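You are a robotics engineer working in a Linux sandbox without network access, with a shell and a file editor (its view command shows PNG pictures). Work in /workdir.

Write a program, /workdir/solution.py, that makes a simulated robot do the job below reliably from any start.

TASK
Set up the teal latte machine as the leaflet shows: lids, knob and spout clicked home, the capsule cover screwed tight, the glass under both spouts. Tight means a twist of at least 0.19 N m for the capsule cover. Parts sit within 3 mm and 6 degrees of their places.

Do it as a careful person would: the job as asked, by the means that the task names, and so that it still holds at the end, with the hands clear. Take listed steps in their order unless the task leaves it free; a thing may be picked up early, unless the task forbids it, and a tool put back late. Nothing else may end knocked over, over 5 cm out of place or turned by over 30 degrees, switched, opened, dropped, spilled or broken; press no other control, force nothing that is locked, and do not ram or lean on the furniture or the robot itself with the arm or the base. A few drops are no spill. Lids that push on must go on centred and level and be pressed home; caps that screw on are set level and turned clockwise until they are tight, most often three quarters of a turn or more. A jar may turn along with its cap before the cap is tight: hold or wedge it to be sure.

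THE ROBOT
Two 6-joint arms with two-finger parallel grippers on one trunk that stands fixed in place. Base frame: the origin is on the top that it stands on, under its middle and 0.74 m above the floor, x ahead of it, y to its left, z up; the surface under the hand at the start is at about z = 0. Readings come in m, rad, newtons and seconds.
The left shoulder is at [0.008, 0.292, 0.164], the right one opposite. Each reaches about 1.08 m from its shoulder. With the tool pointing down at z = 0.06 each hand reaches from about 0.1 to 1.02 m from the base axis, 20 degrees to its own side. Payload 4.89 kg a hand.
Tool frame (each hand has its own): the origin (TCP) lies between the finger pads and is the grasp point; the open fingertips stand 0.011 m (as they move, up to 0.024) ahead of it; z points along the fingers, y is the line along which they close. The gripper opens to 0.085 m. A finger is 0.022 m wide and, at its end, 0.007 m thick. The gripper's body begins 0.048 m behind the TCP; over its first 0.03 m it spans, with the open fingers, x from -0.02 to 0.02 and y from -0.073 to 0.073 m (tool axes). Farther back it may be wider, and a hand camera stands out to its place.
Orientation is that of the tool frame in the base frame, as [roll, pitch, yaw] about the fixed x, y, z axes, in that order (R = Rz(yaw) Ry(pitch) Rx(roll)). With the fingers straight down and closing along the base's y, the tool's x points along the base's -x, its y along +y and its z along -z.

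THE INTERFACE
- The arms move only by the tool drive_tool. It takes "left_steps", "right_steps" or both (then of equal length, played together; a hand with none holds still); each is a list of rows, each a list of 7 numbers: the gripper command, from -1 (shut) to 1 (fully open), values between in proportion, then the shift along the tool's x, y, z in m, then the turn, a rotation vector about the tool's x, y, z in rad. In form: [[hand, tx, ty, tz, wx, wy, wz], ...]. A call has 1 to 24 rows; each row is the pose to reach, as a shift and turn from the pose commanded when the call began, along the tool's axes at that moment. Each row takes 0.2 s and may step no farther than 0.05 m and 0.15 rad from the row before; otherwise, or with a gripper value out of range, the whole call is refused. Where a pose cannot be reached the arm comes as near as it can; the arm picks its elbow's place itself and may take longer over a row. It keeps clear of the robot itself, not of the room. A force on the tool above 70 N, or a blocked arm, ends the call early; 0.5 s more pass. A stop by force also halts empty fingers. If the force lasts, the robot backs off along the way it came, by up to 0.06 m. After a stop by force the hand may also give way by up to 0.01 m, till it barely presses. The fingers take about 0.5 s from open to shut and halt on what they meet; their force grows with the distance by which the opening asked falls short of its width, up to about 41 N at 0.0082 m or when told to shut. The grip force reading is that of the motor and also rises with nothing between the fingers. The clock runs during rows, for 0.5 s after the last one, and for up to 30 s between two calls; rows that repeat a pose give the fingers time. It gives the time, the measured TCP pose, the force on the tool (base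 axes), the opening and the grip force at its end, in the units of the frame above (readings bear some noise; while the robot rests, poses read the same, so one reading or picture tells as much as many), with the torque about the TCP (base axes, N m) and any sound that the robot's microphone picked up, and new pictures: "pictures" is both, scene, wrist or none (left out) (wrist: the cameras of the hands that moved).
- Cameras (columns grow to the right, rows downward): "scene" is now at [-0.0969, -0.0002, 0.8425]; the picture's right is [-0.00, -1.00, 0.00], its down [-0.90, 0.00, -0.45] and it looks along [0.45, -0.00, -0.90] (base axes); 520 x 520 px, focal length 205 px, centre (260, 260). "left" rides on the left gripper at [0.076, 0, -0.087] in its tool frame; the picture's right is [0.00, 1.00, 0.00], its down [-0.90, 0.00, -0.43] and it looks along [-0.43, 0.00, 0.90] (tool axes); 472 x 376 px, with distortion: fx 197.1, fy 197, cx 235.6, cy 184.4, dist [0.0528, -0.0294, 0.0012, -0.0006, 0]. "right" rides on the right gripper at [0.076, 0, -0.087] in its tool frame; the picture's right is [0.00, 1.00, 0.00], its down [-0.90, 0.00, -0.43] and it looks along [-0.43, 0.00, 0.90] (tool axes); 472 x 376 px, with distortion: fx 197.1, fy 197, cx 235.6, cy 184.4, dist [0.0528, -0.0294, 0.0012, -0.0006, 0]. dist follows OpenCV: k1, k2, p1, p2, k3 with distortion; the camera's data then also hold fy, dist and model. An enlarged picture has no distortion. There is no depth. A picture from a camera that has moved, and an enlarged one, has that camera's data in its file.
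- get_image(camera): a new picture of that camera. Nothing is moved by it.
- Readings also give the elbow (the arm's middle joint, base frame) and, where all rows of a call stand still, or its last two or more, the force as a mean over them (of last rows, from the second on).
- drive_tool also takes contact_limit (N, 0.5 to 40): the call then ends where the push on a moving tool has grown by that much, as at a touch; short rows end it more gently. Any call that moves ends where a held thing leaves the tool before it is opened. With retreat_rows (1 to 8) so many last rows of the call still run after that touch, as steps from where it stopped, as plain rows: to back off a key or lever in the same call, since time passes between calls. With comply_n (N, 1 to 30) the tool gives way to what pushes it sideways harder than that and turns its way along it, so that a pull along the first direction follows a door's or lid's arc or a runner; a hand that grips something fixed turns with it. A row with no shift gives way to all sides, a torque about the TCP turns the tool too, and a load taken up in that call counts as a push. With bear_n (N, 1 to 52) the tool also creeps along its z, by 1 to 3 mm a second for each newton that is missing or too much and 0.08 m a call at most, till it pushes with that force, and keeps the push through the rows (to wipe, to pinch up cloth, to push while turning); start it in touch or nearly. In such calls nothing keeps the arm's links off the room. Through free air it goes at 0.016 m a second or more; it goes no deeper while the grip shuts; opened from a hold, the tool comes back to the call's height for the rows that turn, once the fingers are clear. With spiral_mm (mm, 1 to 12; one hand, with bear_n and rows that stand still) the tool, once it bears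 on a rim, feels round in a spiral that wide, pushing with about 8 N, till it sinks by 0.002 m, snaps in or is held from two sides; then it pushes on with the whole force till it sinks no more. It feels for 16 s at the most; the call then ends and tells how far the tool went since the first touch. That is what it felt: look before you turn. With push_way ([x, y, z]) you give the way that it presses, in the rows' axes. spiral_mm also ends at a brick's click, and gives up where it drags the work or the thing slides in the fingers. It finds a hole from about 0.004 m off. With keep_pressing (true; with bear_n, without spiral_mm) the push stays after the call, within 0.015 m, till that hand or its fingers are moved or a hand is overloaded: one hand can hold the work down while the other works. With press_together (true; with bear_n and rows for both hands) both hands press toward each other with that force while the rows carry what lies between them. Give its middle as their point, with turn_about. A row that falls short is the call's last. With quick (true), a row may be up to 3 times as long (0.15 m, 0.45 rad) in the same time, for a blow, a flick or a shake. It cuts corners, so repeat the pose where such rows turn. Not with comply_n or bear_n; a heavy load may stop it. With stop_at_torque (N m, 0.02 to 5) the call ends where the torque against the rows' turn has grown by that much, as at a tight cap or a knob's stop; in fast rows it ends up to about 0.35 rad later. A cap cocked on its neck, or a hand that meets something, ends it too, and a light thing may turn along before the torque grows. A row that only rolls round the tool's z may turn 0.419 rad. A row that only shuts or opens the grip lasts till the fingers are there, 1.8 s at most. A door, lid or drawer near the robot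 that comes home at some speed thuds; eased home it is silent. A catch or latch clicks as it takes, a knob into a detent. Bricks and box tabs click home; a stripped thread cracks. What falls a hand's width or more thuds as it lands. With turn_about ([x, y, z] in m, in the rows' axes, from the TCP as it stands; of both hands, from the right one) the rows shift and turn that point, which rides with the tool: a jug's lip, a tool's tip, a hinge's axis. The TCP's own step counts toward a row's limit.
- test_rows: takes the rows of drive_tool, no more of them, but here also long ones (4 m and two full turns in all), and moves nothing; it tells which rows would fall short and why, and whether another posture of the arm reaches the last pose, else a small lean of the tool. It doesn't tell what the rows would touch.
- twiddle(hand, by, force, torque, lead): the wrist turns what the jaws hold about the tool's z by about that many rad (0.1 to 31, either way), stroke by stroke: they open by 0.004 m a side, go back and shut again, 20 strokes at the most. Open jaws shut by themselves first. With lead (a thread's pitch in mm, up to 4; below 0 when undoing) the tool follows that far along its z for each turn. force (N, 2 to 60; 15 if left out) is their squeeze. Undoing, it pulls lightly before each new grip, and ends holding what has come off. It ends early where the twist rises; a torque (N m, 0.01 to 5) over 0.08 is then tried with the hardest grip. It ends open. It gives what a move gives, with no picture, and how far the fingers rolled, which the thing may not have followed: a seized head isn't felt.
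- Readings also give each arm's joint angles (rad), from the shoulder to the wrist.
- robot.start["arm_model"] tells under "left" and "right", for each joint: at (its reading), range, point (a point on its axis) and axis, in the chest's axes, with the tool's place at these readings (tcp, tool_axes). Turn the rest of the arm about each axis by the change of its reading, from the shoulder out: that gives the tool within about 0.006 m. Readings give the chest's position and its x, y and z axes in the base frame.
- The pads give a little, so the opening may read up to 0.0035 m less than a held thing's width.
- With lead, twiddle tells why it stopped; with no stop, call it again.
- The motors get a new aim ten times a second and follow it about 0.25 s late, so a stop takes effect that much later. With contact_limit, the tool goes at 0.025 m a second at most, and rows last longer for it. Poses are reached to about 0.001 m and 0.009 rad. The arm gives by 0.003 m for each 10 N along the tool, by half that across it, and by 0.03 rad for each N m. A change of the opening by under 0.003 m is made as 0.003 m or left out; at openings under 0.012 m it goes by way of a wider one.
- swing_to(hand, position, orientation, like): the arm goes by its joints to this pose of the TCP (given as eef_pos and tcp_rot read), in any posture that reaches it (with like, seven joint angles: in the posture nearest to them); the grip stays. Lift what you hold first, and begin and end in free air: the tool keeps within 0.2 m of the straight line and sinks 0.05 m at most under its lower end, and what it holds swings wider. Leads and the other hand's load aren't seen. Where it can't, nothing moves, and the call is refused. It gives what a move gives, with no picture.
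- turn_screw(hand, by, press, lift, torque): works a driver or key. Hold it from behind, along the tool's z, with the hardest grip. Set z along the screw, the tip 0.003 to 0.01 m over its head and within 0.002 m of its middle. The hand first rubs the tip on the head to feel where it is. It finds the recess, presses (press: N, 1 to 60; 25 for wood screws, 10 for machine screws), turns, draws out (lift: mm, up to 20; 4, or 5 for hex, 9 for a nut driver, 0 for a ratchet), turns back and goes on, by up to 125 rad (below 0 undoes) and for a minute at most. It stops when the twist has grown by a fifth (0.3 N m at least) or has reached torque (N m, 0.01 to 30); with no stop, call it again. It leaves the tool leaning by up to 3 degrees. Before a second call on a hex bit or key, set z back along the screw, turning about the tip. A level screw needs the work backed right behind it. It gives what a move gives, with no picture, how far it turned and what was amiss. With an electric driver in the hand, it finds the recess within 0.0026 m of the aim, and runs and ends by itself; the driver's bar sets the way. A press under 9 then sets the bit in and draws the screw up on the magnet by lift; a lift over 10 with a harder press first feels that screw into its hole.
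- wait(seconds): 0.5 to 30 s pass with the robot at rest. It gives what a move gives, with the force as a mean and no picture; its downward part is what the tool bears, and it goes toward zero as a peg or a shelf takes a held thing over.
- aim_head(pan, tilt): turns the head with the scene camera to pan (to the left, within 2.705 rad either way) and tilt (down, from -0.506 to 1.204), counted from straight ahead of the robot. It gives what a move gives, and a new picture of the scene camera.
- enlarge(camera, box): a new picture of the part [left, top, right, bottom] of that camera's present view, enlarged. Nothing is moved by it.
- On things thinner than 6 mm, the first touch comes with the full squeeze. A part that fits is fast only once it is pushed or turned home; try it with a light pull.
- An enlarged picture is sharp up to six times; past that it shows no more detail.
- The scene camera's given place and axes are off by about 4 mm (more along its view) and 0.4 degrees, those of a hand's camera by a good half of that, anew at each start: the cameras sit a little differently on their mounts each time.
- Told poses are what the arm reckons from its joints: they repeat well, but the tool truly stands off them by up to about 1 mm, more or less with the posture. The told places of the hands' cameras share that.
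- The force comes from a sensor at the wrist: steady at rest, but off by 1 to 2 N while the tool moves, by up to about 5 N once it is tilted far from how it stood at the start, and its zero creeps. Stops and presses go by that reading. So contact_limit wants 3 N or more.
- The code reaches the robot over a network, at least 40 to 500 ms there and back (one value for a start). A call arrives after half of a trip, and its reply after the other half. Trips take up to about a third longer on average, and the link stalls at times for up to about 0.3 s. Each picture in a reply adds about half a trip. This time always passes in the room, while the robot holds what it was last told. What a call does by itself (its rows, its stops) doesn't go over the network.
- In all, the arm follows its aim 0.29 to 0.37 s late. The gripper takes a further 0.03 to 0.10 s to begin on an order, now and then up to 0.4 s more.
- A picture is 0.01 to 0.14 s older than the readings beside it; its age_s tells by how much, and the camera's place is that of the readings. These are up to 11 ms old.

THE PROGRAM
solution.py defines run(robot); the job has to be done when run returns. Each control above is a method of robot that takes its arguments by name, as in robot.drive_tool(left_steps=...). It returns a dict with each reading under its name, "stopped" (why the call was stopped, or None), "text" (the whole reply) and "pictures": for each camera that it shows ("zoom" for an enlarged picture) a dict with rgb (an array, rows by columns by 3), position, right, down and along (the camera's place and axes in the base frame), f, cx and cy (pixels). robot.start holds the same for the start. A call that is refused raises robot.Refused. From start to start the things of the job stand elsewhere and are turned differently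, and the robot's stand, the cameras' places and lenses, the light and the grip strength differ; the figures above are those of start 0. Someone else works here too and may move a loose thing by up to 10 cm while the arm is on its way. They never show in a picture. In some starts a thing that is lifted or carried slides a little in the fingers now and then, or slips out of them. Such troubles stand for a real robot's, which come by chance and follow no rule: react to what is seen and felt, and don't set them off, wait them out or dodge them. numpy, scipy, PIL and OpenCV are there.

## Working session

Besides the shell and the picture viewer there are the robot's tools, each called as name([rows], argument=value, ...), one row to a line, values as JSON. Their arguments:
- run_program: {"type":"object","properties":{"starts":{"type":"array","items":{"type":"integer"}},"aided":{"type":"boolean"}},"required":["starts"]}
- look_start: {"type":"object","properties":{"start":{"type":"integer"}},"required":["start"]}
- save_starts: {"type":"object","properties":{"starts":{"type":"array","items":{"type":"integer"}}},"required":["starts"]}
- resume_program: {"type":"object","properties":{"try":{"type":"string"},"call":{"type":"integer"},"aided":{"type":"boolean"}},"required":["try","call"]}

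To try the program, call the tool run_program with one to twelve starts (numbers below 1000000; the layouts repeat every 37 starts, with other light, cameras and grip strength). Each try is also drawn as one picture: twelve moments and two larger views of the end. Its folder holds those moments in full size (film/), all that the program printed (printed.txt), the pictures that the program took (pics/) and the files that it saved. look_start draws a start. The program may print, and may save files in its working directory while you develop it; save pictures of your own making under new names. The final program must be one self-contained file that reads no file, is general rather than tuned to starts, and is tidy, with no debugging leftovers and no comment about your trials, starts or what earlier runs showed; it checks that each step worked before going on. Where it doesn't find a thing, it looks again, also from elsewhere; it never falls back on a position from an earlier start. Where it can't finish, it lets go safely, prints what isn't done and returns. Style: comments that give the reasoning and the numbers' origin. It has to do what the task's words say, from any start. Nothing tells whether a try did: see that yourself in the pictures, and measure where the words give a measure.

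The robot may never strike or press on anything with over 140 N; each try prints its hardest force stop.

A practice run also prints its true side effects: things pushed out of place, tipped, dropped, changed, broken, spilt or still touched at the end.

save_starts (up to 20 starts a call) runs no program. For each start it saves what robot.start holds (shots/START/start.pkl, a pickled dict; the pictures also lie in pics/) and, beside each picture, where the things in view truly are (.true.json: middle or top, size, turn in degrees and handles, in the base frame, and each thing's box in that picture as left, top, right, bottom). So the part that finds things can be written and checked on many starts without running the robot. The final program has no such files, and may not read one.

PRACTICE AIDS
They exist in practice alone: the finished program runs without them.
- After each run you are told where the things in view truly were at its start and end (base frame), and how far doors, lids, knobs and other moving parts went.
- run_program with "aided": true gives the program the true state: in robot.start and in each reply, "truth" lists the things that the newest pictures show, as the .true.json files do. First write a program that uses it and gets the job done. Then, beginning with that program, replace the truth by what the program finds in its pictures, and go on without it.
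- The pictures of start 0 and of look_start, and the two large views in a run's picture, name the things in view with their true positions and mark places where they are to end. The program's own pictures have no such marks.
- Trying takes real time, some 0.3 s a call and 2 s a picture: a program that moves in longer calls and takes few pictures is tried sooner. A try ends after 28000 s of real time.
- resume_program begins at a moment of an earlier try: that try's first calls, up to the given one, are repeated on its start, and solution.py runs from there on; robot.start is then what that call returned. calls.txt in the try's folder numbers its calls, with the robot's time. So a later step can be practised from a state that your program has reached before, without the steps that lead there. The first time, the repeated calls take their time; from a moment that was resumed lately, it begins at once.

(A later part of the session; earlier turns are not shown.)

```bash
cd /workdir && cat src/d_view.py src/f_arm.py src/g_cell.py
```

```text
# ----------------------------------------------------- pictures and fitting

class View:
    """One undistorted picture with its camera.

    'told' is the camera's pose as the robot gives it; 'mount' (shared by all views of
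    that camera) holds the correction for how it really sits. 'screens' lists the
    (shape, pose) pairs that may hide things in this picture.
    """

    def __init__(self, picture, mount, screens=()):
        rgb = picture['rgb']
        self.f, self.centre = picture['f'], np.array([picture['cx'], picture['cy']]) - .5
        if 'dist' in picture:
            K = np.array([[self.f, 0, self.centre[0]], [0, self.f, self.centre[1]], [0, 0, 1]])
            maps = cv2.initUndistortRectifyMap(K, np.array(picture['dist'], float), None, K,
                                               rgb.shape[1::-1], cv2.CV_32FC1)
            rgb = cv2.remap(rgb, *maps, cv2.INTER_LINEAR, borderMode=cv2.BORDER_REPLICATE)
        self.rgb = rgb
        self.size = np.array(rgb.shape[1::-1])
        axes = np.array([picture['right'], picture['down'], picture['along']], float).T
        self.told = shift(*picture['position'])
        self.told[:3, :3] = Rotation.from_matrix(axes).as_matrix()
        self.mount, self.screens = mount, list(screens)
        self._slopes = {}

    @property
    def pose(self):
        return self.told @ nudge(self.mount)

    def pixels(self, in_camera):
        return in_camera[..., :2] / np.maximum(in_camera[..., 2:], 1e-3) * self.f + self.centre

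    def project(self, points):
        return self.pixels(apply(inv(self.pose), points))

    def inside(self, pixels, border=3):
        return ((pixels > border) & (pixels < self.size - 1 - border)).all(-1)

    def slopes(self, blur):
        """Colour gradients (x and y for r, g, b) at this blur, in units of their own grain."""
        if blur not in self._slopes:
            # The logarithm makes an edge equally strong in light and in shade.
            image = cv2.GaussianBlur(np.log(self.rgb.astype(np.float32) + 25), (0, 0), blur)
            both = np.dstack([cv2.Sobel(image, -1, 1, 0), cv2.Sobel(image, -1, 0, 1)])
            grain = np.percentile(np.linalg.norm(both[::3, ::3], axis=2), 35)
            self._slopes[blur] = both / max(grain, .02 / blur)
        return self._slopes[blur]

    def response(self, pixels, normals, tone, blur):
        """How strong an edge across these normals is at these pixels (rows by columns)."""
        g = cv2.remap(self.slopes(blur), pixels.astype(np.float32), None, cv2.INTER_LINEAR)
        nx, ny = normals[..., :1], normals[..., 1:]
        across = g[..., :3] * nx + g[..., 3:] * ny
        along = g[..., 3:] * nx - g[..., :3] * ny
        strength = np.sqrt(np.maximum((across ** 2 - 2 * along ** 2).sum(-1), 0))
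        return np.where(tone * across.sum(-1) < 0, 0, strength)

    def edges(self, shape, seen, screens=None):
        """The samples of a shape that show here, with their pixels and normals in the picture.

        'seen' is the shape's pose in the camera's frame.
        """
        s = shape.samples[shape.shown(np.linalg.inv(seen)[:3, 3])]
        in_camera = apply(seen, s[:, :3])
        pixels = self.pixels(in_camera)
        step = self.pixels(apply(seen, s[:, :3] + 1e-4 * s[:, 3:6])) - pixels
        # An edge that runs towards the camera is foreshortened, and counts for less.
        share = np.minimum(np.linalg.norm(step, axis=1) * in_camera[:, 2] / self.f / 1e-4, 1)
        keep = self.inside(pixels) & (in_camera[:, 2] > .03) & (share > .25)
        for screen, pose in self.screens if screens is None else screens:
            if screen is not shape and keep.any():
                there = inv(pose) @ self.pose
                keep[keep] = ~screen.hides(apply(there, in_camera[keep]), there[:3, 3], 1.2 * MM)
        normals = unit(step[keep])[:, ::-1] * (1, -1)
        return s[keep], pixels[keep], normals, in_camera[keep, 2], (share * s[:, 14])[keep]


def firmness(strength):
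    """0 for grain, towards 1 for any true edge: strong edges must not outvote faint ones."""
    return strength ** 2 / (strength ** 2 + 9)


def match(view, shape, seen, reach):
    """Pair each edge sample with the likeliest edge of the picture within reach (m) of it."""
    s, pixels, normals, depth, weight = view.edges(shape, seen)
    if len(s) < 4:
        return None
    scale = view.f / np.median(depth)
    span = max(2.5, reach * scale)
    offsets = np.linspace(-span, span, 2 * min(30, int(2 * span)) + 1)
    probe = pixels[:, None] + normals[:, None] * offsets[:, None]
    strength = view.response(probe, normals[:, None], s[:, 13:14], 1.2 if span < 12 else 2.)
    left, middle, right = strength[:, :-2], strength[:, 1:-1], strength[:, 2:]
    merit = ((middle >= left) & (middle > right)) * firmness(middle) * middle ** .25
    merit = merit * np.exp(-(offsets[1:-1] / span) ** 2 * 1.5)
    row, best = np.arange(len(s)), merit.argmax(1)
    a, b, c = left[row, best], middle[row, best], right[row, best]
    peak = np.clip((a - c) / np.minimum(2 * (a - 2 * b + c), -1e-6), -.5, .5)
    offset = offsets[best + 1] + peak * (offsets[1] - offsets[0])
    return dict(points=s[:, :3], normals=normals, found=pixels + normals * offset[:, None],
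                metres=depth / view.f, full=weight, offset=offset,
                weight=weight * firmness(b) * (merit[row, best] > 0))


def fit(terms, start, spread, reaches=(4, 2.5, 1.5, 1, .7, .7)):
    """Move the parameters till the shapes' edges lie on those of the pictures.

    terms: (view, shape, function from the parameters to the shape's pose in the camera's
    frame). spread: how far each parameter is expected to be from its start. reaches: the
    shrinking search width, in mm. Gives the parameters, the share of the edges that were
    met, and the standard errors.
    """
    start, spread = np.array(start, float), np.array(spread, float)
    x = start.copy()
    error = spread
    for reach in reaches:
        pairs = [(view, seen, match(view, shape, seen(x), reach * MM)) for view, shape, seen in terms]
        pairs = [pair for pair in pairs if pair[2]]
        if not pairs:
            return x, 0., spread

        def gaps(x):
            return np.concatenate([((view.pixels(apply(seen(x), m['points'])) - m['found'])
                                    * m['normals']).sum(1) * m['metres'] for view, seen, m in pairs])

        weight, full, metres = (np.concatenate([m[key] for _, _, m in pairs])
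                                for key in ('weight', 'full', 'metres'))
        gap = gaps(x)
        slope = np.array([(gaps(x + step) - gap) / 1e-3 for step in np.diag(spread * 1e-3)]).T
        # Neighbouring samples err together, hence the generous 0.6 mm for each.
        noise = np.maximum(.6 * MM, metres)
        here, change = (x - start) / spread, np.zeros(len(x))
        for _ in range(6):
            width = np.maximum(reach * .3 * MM, .6 * metres)
            w = weight / (1 + ((gap + slope @ change) / width) ** 2) ** 2 / noise ** 2
            normal = slope.T @ (slope * w[:, None]) + np.eye(len(x))
            change = -np.linalg.solve(normal, slope.T @ (w * gap) + here)
        x = x + change * spread
        error = np.sqrt(np.diag(np.linalg.inv(normal))) * spread
    met = np.exp(-(gaps(x) / np.maximum(.7 * MM, 1.3 * metres)) ** 2)
    return x, float((weight * met).sum() / full.sum()), error



# ------------------------------------------------------------------- arms

class Arm:
    """The kinematics of one arm, elbow up, with the lengths of robot.start['arm_model'].

    The left arm is the mirror image of the right one, so both are worked out as a right arm.
    """
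    UPPER, FORE, SHOULDER, ASIDE, WRIST, TOOL = .425, .392, .164, .134, .1, .2421
    # The joints' ranges less a reserve, and off the stretched elbow and the flat wrist,
    # where small steps of the tool ask for large ones of the joints.
    LOW = np.array([-2.9, -1.6, .3, -1.05, .4, -2.97])
    HIGH = np.array([2.9, 1.9, 2.78, 4.65, 2.74, 2.97])
    # Radii of the balls of links(): column, shoulder, upper arm, elbow, forearm, wrist.
    RADII = np.repeat([.078, .066, .058, .066, .048, .05], [3, 3, 6, 4, 6, 8])

    def __init__(self, base):
        self.mirror = np.array([1., -np.sign(base[1]), 1.])
        self.base = np.array([base[0], -abs(base[1]), self.SHOULDER])

    @staticmethod
    def _plane(pan):
        return np.c_[np.cos(pan), np.sin(pan), 0 * pan], np.c_[-np.sin(pan), np.cos(pan), 0 * pan]

    def solve(self, poses):
        """Joint angles for each of these tool poses; NaN where there are none."""
        poses = np.reshape(poses, (-1, 4, 4))
        x, z, tcp = (poses[:, :3, k] * self.mirror for k in (0, 2, 3))
        wrist = tcp - self.TOOL * z - self.base
        with np.errstate(invalid='ignore'):
            pan = np.arctan2(wrist[:, 1], wrist[:, 0]) - np.arcsin(self.ASIDE / np.hypot(*wrist[:, :2].T))
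            ahead, side = self._plane(pan)
            link = unit(np.cross(z, side))
            end = wrist - self.WRIST * link
            far, high = (end * ahead).sum(1), end[:, 2]
            elbow = np.arccos((far ** 2 + high ** 2 - self.UPPER ** 2 - self.FORE ** 2) / (2 * self.UPPER * self.FORE))
            lift = np.arctan2(far, high) - np.arctan2(self.FORE * np.sin(elbow), self.UPPER + self.FORE * np.cos(elbow))
            pitch = lift + elbow + math.pi / 2 - np.arctan2((link * ahead).sum(1), link[:, 2])
            roll = np.arctan2((x * np.cross(link, z)).sum(1), -(x * link).sum(1))
            joints = np.c_[pan, lift, elbow, wrap(pitch - 1.8) + 1.8, np.arccos((z * side).sum(1)), roll]
        joints[~((joints > self.LOW) & (joints < self.HIGH)).all(1)] = np.nan
        return joints

    def links(self, joints):
        """The tool poses, and the middles of the balls that fill the links, for these joints."""
        pan, lift, elbow, pitch, swing, roll = np.reshape(joints, (-1, 6)).T
        ahead, side = self._plane(pan)

        def leaning(angle):
            return np.sin(angle)[:, None] * ahead + np.cos(angle)[:, None] * UP

        upper, fore = self.UPPER * leaning(lift), self.FORE * leaning(lift + elbow)
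        link = leaning(lift + elbow + math.pi / 2 - pitch)
        z = np.cos(swing)[:, None] * side + np.sin(swing)[:, None] * np.cross(side, link)
        x = np.sin(roll)[:, None] * np.cross(link, z) - np.cos(roll)[:, None] * link
        end = upper + fore + self.ASIDE * side
        wrist = end + self.WRIST * link
        balls = ([0 * side + UP * d for d in (-.13, -.06, .01)] + [side * d for d in (.07, .115, .158)]
                 + [upper * k / 7 + .138 * side for k in range(1, 7)] + [upper + side * d for d in (.158, .11, .06, .01)]
                 + [upper + fore * k / 7 + .007 * side for k in range(1, 7)]
                 + [end - side * d for d in (.145, .095, .05)] + [end + link * d for d in (-.02, .04)]
                 + [wrist + z * d for d in (-.02, .02, .05)])
        poses = np.tile(np.eye(4), (len(pan), 1, 1))
        x, z = x * self.mirror, z * self.mirror
        poses[:, :3] = np.dstack([x, np.cross(z, x), z, (self.base + wrist) * self.mirror + self.TOOL * z])
        return poses, (self.base + np.stack(balls, 1)) * self.mirror


def carried(poses, points):
    """These points of the tool frame, for each of the poses."""
    return points[:, :3] @ poses[:, :3, :3].transpose(0, 2, 1) + poses[:, None, :3, 3]


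def block_gaps(points, frame, size):
    """Distance from each point to a block with rounded upright corners; negative inside."""
    local = np.abs((points - frame[:3, 3]) @ frame[:3, :3]) - size[:3]
    x, y, z = local[..., 0] + size[3], local[..., 1] + size[3], local[..., 2]
    side = np.hypot(np.maximum(x, 0), np.maximum(y, 0)) + np.minimum(np.maximum(x, y), 0) - size[3]
    return np.hypot(np.maximum(side, 0), np.maximum(z, 0)) + np.minimum(np.maximum(side, z), 0)


def ball_gaps(middles, radii, others, other_radii):
    """The least gap between two sets of balls, for each row."""
    squares = ((middles ** 2).sum(-1)[..., None] + (others ** 2).sum(-1)[..., None, :]
               - 2 * middles @ np.swapaxes(others, -1, -2))
    return (np.sqrt(np.maximum(squares, 0)) - radii[:, None] - other_radii).min((-1, -2))


class Space:
    """The room that one arm has, among the things at their places and beside the other arm."""
    FAR = .05

    def __init__(self, arm, places, other, other_joints):
        self.arm = arm
        self.blocks = [(thing, pose @ frame, size) for thing, pose in places.items() for frame, size in thing.shape.blocks]
        poses, links = other.links(other_joints)
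        body = hand_balls(.085)[1]
        self.other = np.vstack([links[0], carried(poses, body)[0], poses[0, :3, 3]])
        # The robot itself refuses to come close to its other arm.
        self.other_radii = np.r_[other.RADII, body[:, 3], .055] + .02

    def gaps(self, joints, width, load=None, near=()):
        """The least free distance (FAR at the most, -1 out of reach) in each posture.

        load is (part, its pose in the tool). The fingers and the load are meant to come
        up to the things in 'near'. The links, whose balls are rough, get 8 mm on top.
        """
        joints = np.reshape(joints, (-1, 6))
        gaps = np.full(len(joints), -1.)
        valid = np.isfinite(joints).all(1)
        if not valid.any():
            return gaps
        poses, links = self.arm.links(joints[valid])
        fingers, body = hand_balls(round(width, 3))
        if load:
            hull = apply(load[1], load[0].shape.hull)
            fingers = np.vstack([fingers, np.c_[hull, np.full(len(hull), 2 * MM)]])
        groups = [(links[:, 3:], self.arm.RADII[3:] + 8 * MM, ()),
                  (carried(poses, body), body[:, 3], ()), (carried(poses, fingers), fingers[:, 3], near)]
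        least = np.full(len(poses), self.FAR)
        for middles, radii, skipped in groups:
            least = np.minimum(least, ball_gaps(middles, radii, self.other, self.other_radii))
            centre = middles.mean(1)
            extent = (np.linalg.norm(middles - centre[:, None], axis=2) + radii).max(1)
            for thing, frame, size in self.blocks:
                rows = block_gaps(centre, frame, size) - extent < least
                if thing not in skipped and rows.any():
                    least[rows] = np.minimum(least[rows], (block_gaps(middles[rows], frame, size) - radii).min(1))
        for middles, radii, _ in groups[1:]:
            least = np.minimum(least, ball_gaps(middles, radii, links[:, :20], self.arm.RADII[:20] + .01))
        gaps[valid] = least
        return gaps

    def line_gaps(self, lines, width, load=None, near=()):
        """The least gap along each of these chains of tool poses."""
        joints = self.arm.solve(lines).reshape(len(lines), -1, 6)
        # A jump of a joint means that the wrist would have to unwind on the way.
        joints[np.abs(np.diff(joints, axis=1)).max((1, 2), initial=0) > 1] = np.nan
        return self.gaps(joints, width, load, near).reshape(len(lines), -1).min(1)

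    def route(self, start, goal, width, load=None):
        """Joint angles, in small steps, of a free way between two postures; or None.

        The lowest way over the things comes first, and ways by chance postures last.
        """
        ends = np.array([start, goal])
        needed = min(.02, self.gaps(ends, width, load).min() - 1.5 * MM)
        poses = self.arm.links(ends)[0]

        def steps(postures):
            return np.vstack([np.linspace(a, b, 2 + int(np.abs(b - a).max() / .025))
                              for a, b in zip(postures, postures[1:])])

        def over(height):
            climbs = [self.arm.solve([raised(pose, max(0, height - pose[2, 3]) * k / 4) for k in range(1, 5)])
                      for pose in poses]
            return [start, *climbs[0]], [*climbs[1][::-1], goal]

        def ways():
            for height in np.arange(poses[:, 2, 3].min(), .56, .04):
                yield sum(over(height), [])
            chance = np.random.default_rng(0)
            for _ in range(250):
                up, down = over(chance.uniform(.15, .45))
                yield up + [(up[-1] + down[0]) / 2 + chance.normal(0, (.35, .25, .35, .3, .2, .8))] + down

        for way in ways():
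            way = np.array(way)
            if (np.isfinite(way).all() and (way[1:-1] > self.arm.LOW).all() and (way[1:-1] < self.arm.HIGH).all()
                    and self.gaps(way, width, load).min() >= needed):
                way = steps(way)
                gaps = self.gaps(way, width, load)
                # Away from its ends the way keeps the full distance.
                tcp = self.arm.links(way)[0][:, :3, 3]
                away = np.linalg.norm(tcp[:, None] - poses[:, :3, 3], axis=2).min(1)
                if (gaps >= np.minimum(.02, needed + .1 * np.maximum(away - .03, 0))).all():
                    return way
        return None


# -------------------------------------------------------------- the robot

class Trouble(Exception):
    """A step has not worked; the text tells what was seen or felt."""


class Hand(Arm):
    """An arm with its latest readings, its camera, and what it holds."""

    def __init__(self, side, start):
        super().__init__(start['arm_model'][side]['point'][0])
        self.side = side
        self.opening = .085
        self.load = None
        self.read(start)
        self.camera = Camera(side, start['pictures'][side], self.pose)

    def read(self, reply):
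        self.pose = shift(*reply[self.side + '_eef_pos'])
        self.pose[:3, :3] = Rotation.from_euler('xyz', reply[self.side + '_tcp_rot']).as_matrix()
        self.joints = np.delete(reply[self.side + '_joint angles'], 2)
        self.width = float(np.clip(reply[self.side + '_gripper_width'], 0, .085))
        self.force = np.array(reply[self.side + '_contact_force'], float)
        self.moment = np.array(reply[self.side + '_moment'], float)


class Camera:
    """A camera's whole view, and how it rides on its carrier."""

    def __init__(self, name, picture, carrier):
        self.name = name
        self.mount = np.zeros(6)
        self.whole = View(picture, self.mount)
        self.on_carrier = inv(carrier) @ self.whole.told

    def box_around(self, points, carrier, margin):
        """The part of the view that shows these points, with a margin (m) round them."""
        in_camera = apply(inv(carrier @ self.on_carrier), points)
        pixels, size = self.whole.pixels(in_camera), self.whole.size
        pad = margin * self.whole.f / max(in_camera[:, 2].min(), .05)
        low, high = np.clip(pixels.min(0) - pad, 0, size), np.clip(pixels.max(0) + pad, 0, size)
        # Enlarging by more than six shows no more detail.
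        span = size * np.clip(((high - low) / size).max(), 1 / 6, 1)
        corner = np.clip((low + high - span) / 2, 0, size - span)
        return [int(round(edge)) for edge in (*corner, *(corner + span))]


def eased(length):
    """Stops from 0 to 1 along a way that is this many full steps long, slower at both ends."""
    speeds = [min(1., .35 * (k + 1)) for k in range(int(length / 2) + 3)]
    count = next(n for n in range(1, len(speeds) + 1) if 2 * sum(speeds[:n]) >= length)
    steps = np.array(speeds[:count] + speeds[count - 1::-1])
    return np.cumsum(steps) / steps.sum()


class Cell:
    """The robot, and where the things are thought to be."""

    def __init__(self, robot):
        self.robot = robot
        self.hands = [Hand('left', robot.start), Hand('right', robot.start)]
        self.scene = Camera('scene', robot.start['pictures']['scene'], np.eye(4))
        self.places = {BENCH: np.eye(4), MAST: np.eye(4)}

    def call(self, control, **arguments):
        reply = getattr(self.robot, control)(**arguments)
        for hand in self.hands:
            if hand.side + '_eef_pos' in reply:
                hand.read(reply)
        return reply

    def other(self, hand):
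        return self.hands[hand is self.hands[0]]

    def space(self, hand, places=None, other_joints=None):
        other = self.other(hand)
        return Space(hand, self.places if places is None else places, other,
                     other.joints if other_joints is None else other_joints)

    def drive(self, hand, poses, **options):
        """Play these tool poses as rows. Gives the last reply, at the first stop at the latest."""
        origin = hand.pose
        for first in range(0, len(poses), 24):
            steps = [inv(origin) @ pose for pose in poses[first:first + 24]]
            rows = [[hand.opening / .0425 - 1, *map(float, step[:3, 3]), *map(float, rotvec(step))] for step in steps]
            reply = self.call('drive_tool', **{hand.side + '_steps': rows}, **options)
            if reply['stopped']:
                break
            origin = origin @ steps[-1]
        return reply

    def line(self, hand, goal, step=.02, **options):
        """Go straight to the goal, by at most this step (m) a row."""
        way = inv(hand.pose) @ goal
        length = max(norm(way[:3, 3]) / step, norm(rotvec(way)) / .1)
        return self.drive(hand, [between(hand.pose, goal, share) for share in eased(length)], **options)

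    def go(self, hand, goal, step=.02, **options):
        """Go straight to the goal, where nothing should be in the way."""
        reply = self.line(hand, goal, step, **options)
        if reply['stopped']:
            raise Trouble(f'the {hand.side} hand was stopped: {reply["stopped"]}')

    def settle(self, hand, goal, point=(0, 0, 0), within=.2 * MM):
        """Work off what the joints' play leaves between the goal and this point of the tool."""
        for _ in range(5):
            if norm((apply(goal, point) - apply(hand.pose, point))[:2]) < within:
                break
            self.go(hand, goal)

    def jaws(self, hand, opening):
        hand.opening = float(np.clip(opening, 0, .085))
        self.drive(hand, [hand.pose] * 2)

    def travel(self, hand, goal):
        """Go to this tool pose, or to these joint angles, by a way that is clear of everything."""
        joints = goal if goal.ndim == 1 else hand.solve(goal)[0]
        if np.abs(joints - hand.joints).max() < .01:
            return
        way = self.space(hand).route(hand.joints, joints, hand.width, hand.load) if np.isfinite(joints).all() else None
        if way is None:
            raise Trouble(f'no free way for the {hand.side} hand')
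        poses = hand.links(way)[0]
        # Rows may step 0.05 m and 0.15 rad; a load is carried more gently.
        lengths = [max(norm(b[:3, 3] - a[:3, 3]) / (.03 if hand.load else .04), norm(rotvec(inv(a) @ b)) / .125)
                   for a, b in zip(poses, poses[1:])]
        along = np.r_[0, np.cumsum(lengths)]
        stops = eased(along[-1]) * along[-1]
        reply = self.drive(hand, hand.links(np.transpose([np.interp(stops, along, q) for q in way.T]))[0])
        if reply['stopped']:
            raise Trouble(f'the {hand.side} hand was stopped: {reply["stopped"]}')
        if norm(hand.pose[:3, 3] - poses[-1, :3, 3]) > .01:
            raise Trouble(f'the {hand.side} hand fell short of its goal')

    def screens(self):
        """All that may hide an edge from a camera."""
        out = [(thing.shape, pose) for thing, pose in self.places.items() if thing not in (BENCH, ROOM)]
        for hand in self.hands:
            out.append((hand_shape(round(hand.width, 3)), hand.pose))
            if hand.load:
                out.append((hand.load[0].shape, hand.pose @ hand.load[1]))
        return out

    def look(self, hand, points=None, margin=.012):
        """A picture by this hand's camera (None: the scene camera), enlarged to these points."""
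        camera = hand.camera if hand else self.scene
        if points is None:
            picture = self.call('get_image', camera=camera.name)['pictures'][camera.name]
        else:
            box = camera.box_around(points, hand.pose if hand else np.eye(4), margin)
            picture = self.call('enlarge', camera=camera.name, box=box)['pictures']['zoom']
        return View(picture, camera.mount, self.screens())
```

```bash
cd /workdir && cat src/h_job.py dev/names.py dev/log.py dev/aided.py dev/t2.py tools/dv.py tools/layouts.py tools/build.py tools/dims.py
```

```text
# ---------------------------------------------------------------- the job

Plan = namedtuple('Plan', 'cost hand rest tool width goal')

# How far a thing may be from where it is thought to be: shift (m) and turn (rad), in its own axes.
ON_BENCH = np.array([4 * MM, 4 * MM, .5 * MM, .1 * DEG, .1 * DEG, 3 * DEG])
STUCK = np.array([3 * MM, 3 * MM, .7 * MM, 1.5 * DEG, 1.5 * DEG, 3 * DEG])
IN_SEAT = np.array([1.5 * MM, 1.5 * MM, .5 * MM, .1 * DEG, .1 * DEG, .7 * DEG])
IN_HAND = np.array([1.5 * MM, 1.5 * MM, .7 * MM, 1 * DEG, 1 * DEG, 1 * DEG])
# Room between each finger and a part, on the way to it and from it.
PLAY = 6 * MM


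def refit(views, thing, pose, spread, reaches=(5, 3, 2, 1.2, .8, .8)):
    """The thing's pose by these views, and the share of its edges that they show there."""
    terms = [(view, thing.shape, lambda x, seen=inv(view.pose) @ pose: seen @ nudge(x)) for view in views]
    x, met, _ = fit(terms, np.zeros(6), spread, reaches)
    return pose @ nudge(x), met


def chain(corners, count=3):
    """Poses along the straight lines between these."""
    return [corners[0]] + [between(a, b, k / count) for a, b in zip(corners, corners[1:]) for k in range(1, count + 1)]


class Job(Cell):

    def __init__(self, robot):
        super().__init__(robot)
        self.seated = []

    # --- getting to know the bench

    def eye_at(self, hand, point, distance, heading, slant):
        """The tool pose from which the hand's camera looks at this point, this far off the vertical.

        The point is put 15 degrees above the picture's middle, where the fingers don't hide it.
        """
        sight = unit(hand.camera.on_carrier[:3, :3] @ (0, -math.tan(15 * DEG), 1))
        tool = turn(z=heading) @ turn(y=math.pi - slant + math.asin(-sight[0]))
        return shift(*point) @ tool @ shift(*-(hand.camera.on_carrier[:3, 3] + distance * sight))

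    def calibrate(self, hand):
        """Find how the hand's camera really sits, from views of the machine from three sides."""
        machine = self.places[MACHINE]
        side = -hand.mirror[1]
        views = []
        for heading, slant in ((0, 25), (-80, 20), (80, 15)):
            self.travel(hand, self.eye_at(hand, apply(machine, (0, 0, .06)), .33,
                                          yaw_of(machine) + (90 + side * heading) * DEG, slant * DEG))
            self.overviews.append(self.look(hand))
            views.append(self.look(hand, apply(machine, MACHINE.shape.hull)))
        terms = [(view, MACHINE.shape, lambda x, view=view: inv(view.told @ nudge(x[6:])) @ machine @ nudge(x[:6]))
                 for view in views]
        spread = np.r_[5 * MM, 5 * MM, .3 * MM, .03 * DEG, .03 * DEG, 1 * DEG, [2.5 * MM] * 3, [.25 * DEG] * 3]
        x, met, _ = fit(terms, np.r_[np.zeros(6), hand.camera.mount], spread, (8, 6, 4, 3, 2, 1.2, .8, .8))
        if met < .4:
            raise Trouble(f'the {hand.side} camera does not show the machine where it was found')
        hand.camera.mount[:] = x[6:]
        self.places[MACHINE] = machine @ nudge(x[:6])

    # --- planning

    def rests(self, hand):
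        """Postures in which an idle arm is out of the way: the hand high, at several headings."""
        postures = np.array([(pan * DEG, lift, elbow, lift + elbow, math.pi / 2, 0)
                             for pan, lift, elbow in ((-5, -.1, 1.45), (20, -.1, 1.2), (-30, -.1, 1.45), (50, 0, 1.))])
        return postures[self.space(hand, other_joints=np.array([-.5, 0, .5, .5, 1.57, 0])).gaps(postures, .085) > .015]

    def hover(self, part, tool, pose):
        """The tool above its grip, with the fingertips 25 mm higher than the part."""
        return raised(tool, pose[2, 3] + part.height + .025 + .012 - apply(tool, (0, 0, fingertip(.085)))[2])

    def way_in(self, part, goal):
        """A part's poses on its way to a goal: where it is looked at, and on from there."""
        machine = self.places[MACHINE]

        def off(front, height):
            return shift(*machine[:3, :3] @ (0, -front, height)) @ goal

        if goal[2, 3] < 2 * MM:
            return [off(0, .04), off(0, 4 * MM), goal]
        if part is TRAY:
            return [off(.02, .06), off(.02, .028), off(.02, 0)]
        if part is GRID:
            return [off(.02, .04), off(0, .01), goal]
        if part is GLASS:
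            return [off(.08, 6 * MM), off(0, 4 * MM), goal]
        return [off(0, part.depth + .04), off(0, part.depth + 4 * MM), goal]

    def plans(self, part, goal, places=None):
        """The ways to take a part from its place to the goal, the best first."""
        places = dict(self.places if places is None else places)
        pose = places.pop(part)
        out = []
        for hand in self.hands:
            for index, rest in enumerate(self.rests(self.other(hand))):
                space = self.space(hand, places, rest)
                before = len(out)
                for grip in part.grips:
                    tools = [spin @ grip.tool for spin in part.turns]
                    picks = [chain([self.hover(part, pose @ tool, pose), pose @ tool]) for tool in tools]
                    drops = [chain([at @ tool for at in self.way_in(part, goal)], 2)
                             + [self.way_in(part, goal)[-1] @ tool @ shift(z=-.04)] for tool in tools]
                    costs = []
                    for lines, near in ((picks, (BENCH, BLOCK)), (drops, (BENCH, MACHINE, part.host))):
                        gaps = space.line_gaps(lines, grip.width + 2 * PLAY, near=near)
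                        joints = hand.solve([line[-1] for line in lines])
                        strain = np.abs(joints[:, 5]) * .15 + np.maximum(np.abs(joints[:, 2] - 1.7) - .7, 0) * 3
                        costs.append(np.where(gaps > 2.5 * MM, .02 / np.maximum(gaps, 1e-4) + strain, np.inf))
                    take, put = (int(np.argmin(cost)) for cost in costs)
                    cost = costs[0][take] + costs[1][put] + grip.cost + .3 * index
                    if np.isfinite(cost):
                        out.append(Plan(cost, hand, rest, tools[take], grip.width,
                                        goal @ part.turns[put] @ inv(part.turns[take])))
                if min((plan.cost for plan in out[before:]), default=np.inf) < 4:
                    break
        return sorted(out, key=lambda plan: plan.cost)

    # --- taking and placing

    def measure(self, hand, thing, spread, points=None):
        """Look at a thing and put its place right. Gives the share of its edges that show."""
        pose = self.places[thing]
        view = self.look(hand, apply(pose, thing.shape.hull) if points is None else points)
        self.places[thing], met = refit([view], thing, pose, spread)
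        return met

    def measure_load(self, hand):
        part, held = hand.load
        view = self.look(hand, apply(hand.pose @ held, part.shape.hull))
        pose, met = refit([view], part, hand.pose @ held, IN_HAND)
        hand.load = part, inv(hand.pose) @ pose
        return met

    def take(self, part, plan):
        hand = plan.hand
        self.travel(self.other(hand), plan.rest)
        self.jaws(hand, .085)
        self.travel(hand, self.hover(part, self.places[part] @ plan.tool, self.places[part]))
        spread = STUCK if part in IN_BLOCK else ON_BENCH
        if self.measure(hand, part, spread) < .4:
            raise Trouble(f'the {part.name} is not where it was')
        self.jaws(hand, plan.width + 2 * PLAY)
        tool = self.places[part] @ plan.tool
        self.go(hand, self.hover(part, tool, self.places[part]))
        self.go(hand, tool, contact_limit=6)
        if self.measure(hand, part, spread) < .4:
            raise Trouble(f'the {part.name} is not where it was')
        self.settle(hand, self.places[part] @ plan.tool, within=.4 * MM)
        self.jaws(hand, plan.width - (4 * MM if part is CAPSULE else 10 * MM))
        if not -4.5 * MM < hand.width - plan.width < 1.5 * MM:
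            raise Trouble(f'the fingers did not meet the {part.name}')
        hand.load = part, inv(hand.pose) @ self.places.pop(part)
        self.go(hand, raised(hand.pose, .05), .012)
        self.measure_load(hand)

    def seat_of(self, part):
        return self.places[part.host] @ part.seat

    def put(self, part, plan):
        hand = plan.hand
        spin = inv(self.seat_of(part)) @ plan.goal
        spin = turn(z=yaw_of(spin))
        self.travel(hand, self.way_in(part, plan.goal)[0] @ inv(hand.load[1]))
        self.measure_load(hand)
        seat = self.seat_of(part)
        self.measure(hand, part.host, IN_SEAT, apply(seat, [(x, y, part.depth) for x in (-.05, .05) for y in (-.05, .05)]) if part.host is MACHINE else None)
        way = [pose @ inv(hand.load[1]) for pose in self.way_in(part, self.seat_of(part) @ spin)]
        self.go(hand, way[1], .012)
        self.settle(hand, way[1], hand.load[1][:3, 3])
        self.line(hand, raised(way[2], -3 * MM), 2 * MM, contact_limit=5)
        short = hand.pose[2, 3] - way[2][2, 3]
        self.note(part.name, 'short of seat', short * 1e3)
        if part.clicks:
            self.line(hand, raised(way[2], -.016), 2 * MM, contact_limit=40)
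            self.note(part.name, 'short after press', (hand.pose[2, 3] - way[2][2, 3]) * 1e3)
        if part is COVER:
            for _ in range(3):
                reply = self.call('twiddle', hand=hand.side, by=6.3, force=25, torque=.3, lead=2)
                self.note(reply['text'])
                if reply['stopped']:
                    break
        self.places[part], hand.load = hand.pose @ hand.load[1], None
        self.jaws(hand, plan.width + 2 * PLAY)
        self.go(hand, hand.pose @ shift(z=-.045))
        if part is TRAY:
            self.slide_tray(hand)
        self.places[part] = self.seat_of(part) @ spin
        self.jaws(hand, .085)
        self.measure(hand, part, IN_HAND)
        self.note(part.name, 'seated at', (inv(self.seat_of(part) @ spin) @ self.places[part])[:3, 3] * 1e3)
        self.seated.append(part)

    def slide_tray(self, hand):
        machine = self.places[MACHINE]
        self.jaws(hand, 0)

        def tool(y, z):
            return machine @ tool_at((3 * MM, y, z), 90 * DEG, 15 * DEG, 0)

        self.travel(hand, tool(-.119, .06))
        self.go(hand, tool(-.119, .018), contact_limit=6)
        self.line(hand, tool(-.093, .018), 3 * MM, contact_limit=6)
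        self.note('pushed to', (inv(machine) @ hand.pose @ shift(z=fingertip(0)))[:3, 3] * 1e3)
        self.go(hand, tool(-.1, .02))
        self.go(hand, tool(-.11, .07))

    def note(self, *text):
        print(*text)

    def work(self):
        self.survey()
        for part in PARTS:
            plans = self.plans(part, self.seat_of(part))
            if not plans:
                raise Trouble(f'no grip for the {part.name}')
            self.take(part, plans[0])
            self.put(part, plans[0])
        for hand in self.hands:
            self.travel(hand, self.rests(hand)[0])
TRUE_NAMES={'teal latte machine':MACHINE,'small drip tray':TRAY,'drip grid':GRID,'tall water tank':TANK,'water tank lid':TANK_LID,'purple coffee capsule':CAPSULE,'capsule cover':COVER,'short milk container':CONTAINER,'frothing lid':FROTHING_LID,'suction tube':TUBE,'froth knob':KNOB,'milk spout':SPOUT,'latte glass':GLASS,'drying block':BLOCK,'leaflet':LEAFLET}
def true_places(truth):
    out={}
    for t in truth:
        th=TRUE_NAMES.get(t['name'])
        if th is None: continue
        z=0 if th in (LEAFLET,MACHINE,BLOCK) else t['foot_top_z'][0]
        P=standing(*t['centre'][:2],t['yaw']*DEG,z)
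        if th is SPOUT: P=P@shift(.024)@turn(y=-t['tilt']*DEG)
        out[th]=P
    if BLOCK not in out and TUBE in out:
        out[BLOCK]=out[TUBE]@inv(IN_BLOCK[TUBE]); out[BLOCK][2,3]=0
    if LEAFLET in out: out[ROOM]=out[LEAFLET]
    return out

import pickle, traceback, os
from PIL import Image as _Image
np.set_printoptions(precision=2,suppress=True,linewidth=200)
DEV={'truth':{},'n':0,'log':[],'job':None}
os.makedirs('fits',exist_ok=True)
_call=Cell.call
def _logged(self,control,**a):
    DEV['job']=self; DEV['n']+=1
    r=_call(self,control,**a)
    for t in r.get('truth') or []: DEV['truth'][t['name']]=t
    extra=[l for l in r['text'].split('\n') if l and not l.startswith(('left_','right_','time','chest','head pan','left:','right:','zoom','scene','left joints allow','right joints allow'))]
    h=[x for x in self.hands if x.side+'_steps' in a or a.get('hand')==x.side]
    if h and (r['stopped'] or extra or control!='drive_tool' or DEV.get('all')):
        h=h[0]; print(f"    #{DEV['n']} t={r['time']:.0f} {control} {h.side} p={h.pose[:3,3]*1e3} F={h.force} M={h.moment} w={h.width*1e3:.1f} ff={r[h.side+'_finger_force']}", {k:v for k,v in a.items() if 'steps' not in k}, ' | '.join(extra)[:330])
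    for k,p in r['pictures'].items():
        DEV['log'].append(dict(p,n=DEV['n'],kind=k,cam=a.get('camera'),truth=dict(DEV['truth']),seen=[t['name'] for t in r.get('truth') or []],
            places={t.name:P.copy() for t,P in self.places.items()},
            hands={x.side:dict(pose=x.pose.copy(),joints=x.joints.copy(),width=x.width,mount=x.camera.mount.copy(),load=x.load and (x.load[0].name,x.load[1].copy())) for x in self.hands}))
    return r
Cell.call=_logged
_refit=refit
def refit(views,thing,pose,spread,*a,**k):
    new,met=_refit(views,thing,pose,spread,*a,**k)
    d=inv(pose)@new; tr=true_places(DEV['truth'].values()).get(thing); v=views[-1]
    print(f"    #{DEV['n']} fit {thing.name} met {met:.2f} moved {(new[:3,3]-pose[:3,3])*1e3} {rotvec(d)/DEG}", '' if tr is None else f"vs truth {(new[:3,3]-tr[:3,3])*1e3} {wrap(yaw_of(new)-yaw_of(tr),thing.period or 1e-9)/DEG:.1f}")
    im=v.rgb.copy()
    for p in v.edges(thing.shape,inv(v.pose)@new)[1]: cv2.circle(im,tuple(np.round(p*8).astype(int)),6,(255,0,0),-1,cv2.LINE_AA,3)
    cv2.putText(im,f"{DEV['n']} {thing.name} {met:.2f}",(3,14),0,.5,(255,255,0),1,cv2.LINE_AA)
    _Image.fromarray(im).save(f"fits/{DEV['n']:04d}_{thing.name.replace(' ','_')}.jpg",quality=88)
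    return new,met
def _announce(name):
    f=getattr(Job,name,None)
    if f is None: return
    def g(self,*a,**k):
        d=[x.name if isinstance(x,Thing) else x.side if isinstance(x,Hand) else f"[{x.hand.side} cost {x.cost:.1f} tilt {math.asin(x.tool[2,0])/-DEG:.0f}]" if isinstance(x,Plan) else '' for x in a]
        print(f"#{DEV['n']} == {name}",*d)
        return f(self,*a,**k)
    setattr(Job,name,g)
for _n in ('take','put','calibrate','slide_tray','screw','press','find','set_down','insert','check'): _announce(_n)
def dev_save():
    L=[dict(p,rgb=cv2.imencode('.png',p['rgb'])[1]) for p in DEV['log']]
    pickle.dump(L,open('log.pkl','wb'))

def _survey(self):
    for t in self.robot.start['truth']: DEV['truth'][t['name']]=t
    self.overviews=[]
    self.places.update(true_places(DEV['truth'].values()))
    for hand in self.hands:
        self.travel(self.other(hand),self.rests(self.other(hand))[0])
        self.calibrate(hand)
        print('mount',hand.camera.mount[:3]*1e3,hand.camera.mount[3:]/DEG,'machine',self.places[MACHINE][:3,3]*1e3,yaw_of(self.places[MACHINE])/DEG)
        self.places.update({k:v for k,v in true_places(DEV['truth'].values()).items() if k is not MACHINE})
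    print('missing',[p.name for p in PARTS if p not in self.places])
Job.survey=_survey
def run(robot):
    try: Job(robot).work()
    except Exception: print(traceback.format_exc())
    dev_save()
exec(open('/workdir/tools/dv.py').read()); exec(open('dev/names.py').read())
from layouts import layout
import time
class Fake:
    def __init__(s,i): s.start=pickle.load(open(f'shots/{i}/start.pkl','rb'))
for i in map(int,sys.argv[1:]):
    j=Job(Fake(i)); j.places.update(true_places(layout(i).values()))
    print('layout',i,[len(j.rests(h)) for h in j.hands], 'start gaps',[j.space(h).gaps(h.joints,.085) for h in j.hands])
    for part in PARTS:
        if part in j.places:
            t=time.time(); P=j.plans(part,j.seat_of(part))
            if P:
                p=P[0]; T=p.goal@p.tool; m=inv(j.places[MACHINE])@T
                print(f'  {part.name:15s} n={len(P):2d} cost {p.cost:5.1f} {p.hand.side:5s} rest {p.rest[0]/DEG:4.0f} tilt {math.asin(T[2,0])/-DEG:4.0f} cam dir {yaw_of(m)/DEG:5.0f} t {time.time()-t:.1f}', 'hands',{q.hand.side for q in P})
            else: print(f'  {part.name:15s} NONE')
        j.places[part]=j.seat_of(part)
import sys,pickle,glob,os
sys.path.insert(0,'/workdir/tools')
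for _f in sorted(glob.glob('/workdir/src/*.py')):
    exec(compile(open(_f).read(),_f,'exec'))
from mont import mont
from PIL import Image
np.set_printoptions(precision=2,suppress=True,linewidth=170)
def draw(view,items,scale=1,label='',reach=None):
    im=cv2.resize(view.rgb,None,fx=scale,fy=scale,interpolation=cv2.INTER_CUBIC).copy()
    for shape,seen in items:
        s,px,n,d,w=view.edges(shape,seen)
        for p in px:
            cv2.circle(im,tuple(np.round(((p+.5)*scale-.5)*8).astype(int)),6,(255,0,0),-1,cv2.LINE_AA,3)
    cv2.putText(im,label,(3,12),0,.42,(255,255,0),1,cv2.LINE_AA)
    return Image.fromarray(im)
exec(open('/workdir/dev/names.py').read())
BY_NAME={t.name:t for t in PARTS+[MACHINE,BLOCK,LEAFLET,ROOM,BENCH,MAST]}
def load_log(run):
    L=pickle.load(open(glob.glob(f'/workdir/runs/{run}*/log.pkl')[0],'rb'))
    for p in L: p['rgb']=cv2.imdecode(p['rgb'],cv2.IMREAD_UNCHANGED)
    return L
class Fake:
    def __init__(s,i=0): s.start=pickle.load(open(f'/workdir/shots/{i}/start.pkl','rb'))
def job_at(p,start=0):
    j=Job(Fake(start)); j.places={BY_NAME[k]:v for k,v in p['places'].items()}
    for h in j.hands:
        d=p['hands'][h.side]; h.pose=d['pose']; h.joints=d['joints']; h.width=d['width']; h.camera.mount[:]=d['mount']; h.load=d['load'] and (BY_NAME[d['load'][0]],d['load'][1])
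    return j
def view_of(p,j=None):
    j=j or job_at(p); h=[h for h in j.hands if h.side==p['cam']]; h=h[0] if h else None
    v=View(p,h.camera.mount if h else np.zeros(6))
    if h: h.pose=v.told@inv(h.camera.on_carrier)
    v.screens=j.screens(); return j,h,v
import json,glob,numpy as np
def layout(i):
    T={}
    for f in glob.glob(f'/workdir/shots/{i}/pics/*.true.json'):
        d=json.load(open(f)); d=d if isinstance(d,list) else d.get('things',d.get('truth'))
        for t in d: T[t['name']]=t
    return T
import sys,glob
parts=sorted(glob.glob('/workdir/src/*.py'))+['/workdir/dev/%s.py'%n for n in sys.argv[1:]]
open('/workdir/solution.py','w').write(''.join(open(p).read() for p in parts))
compile(open('/workdir/solution.py').read(),'solution.py','exec')
print('built',sum(1 for _ in open('/workdir/solution.py')),'lines')
import copy
def dimfit(views,pieces,pose_of,x0,sp,fixed={},reaches=(2,1.5,1,.7,.7),show=(),cols=3,scale=1.3,out='pics/m.png'):
    """pieces: name->(shape,centre,screens fn)"""
    n=len(pieces); k0=len(x0); T=[]
    for j,v in enumerate(views):
        for i,(k,(s,c,scr)) in enumerate(pieces.items()):
            vv=copy.copy(v); vv.screens=v.screens+[(o,pose_of(np.array(x0),j,True)) for o in scr]
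            def seen(x,j=j,i=i,c=np.array(c)*MM):
                q=x[k0+5*i:k0+5+5*i]
                return pose_of(x,j,False)@shift(*(c+q[:3]))@np.diag([1+q[3],1+q[4],1,1])@shift(*-c)
            T.append((vv,s,seen))
    sp2=np.r_[sp,np.tile([.002,.002,.002,.05,.05],n)]
    for i,k in enumerate(pieces):
        for a in fixed.get(k,''): sp2[k0+5*i+'xyzab'.index(a)]=1e-6
    x,q,e=fit(T,np.r_[x0,np.zeros(5*n)],sp2,reaches)
    for i,(k,(s,c,_)) in enumerate(pieces.items()):
        qq=x[k0+5*i:k0+5+5*i]; half=np.ptp(s.samples[:,:2],axis=0)/2*1e3
        ms=[match(vv,ss,se(x),.7e-3) for vv,ss,se in T[i::n]]; ms=[m for m in ms if m]
        w=sum((m['weight']*np.exp(-(m['offset']*m['metres']/.5e-3)**2)).sum() for m in ms)/max(1e-9,sum(m['full'].sum() for m in ms))
        print(f'{k:10s}',np.array(c)+qq[:3]*1e3,'half',half*(1+qq[3:]),'err',e[k0+5*i:k0+3+5*i]*1e3,'met %.2f'%w)
    ims=[]
    for j in show:
        a=np.array(draw(views[j],[],scale,str(j)))
        for vv,s,seen in T[j*n:(j+1)*n]:
            for p in vv.edges(s,seen(x))[1]: cv2.circle(a,tuple(np.round(((p+.5)*scale-.5)*8).astype(int)),6,(255,0,0),-1,cv2.LINE_AA,3)
        ims.append(Image.fromarray(a))
    if ims and out: mont(ims,out,cols)
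    return x[:k0],q,ims
def toolT(p):
    T=np.eye(4); T[:3,3]=p['pose'][0]; T[:3,:3]=p['pose'][1]; return T
```

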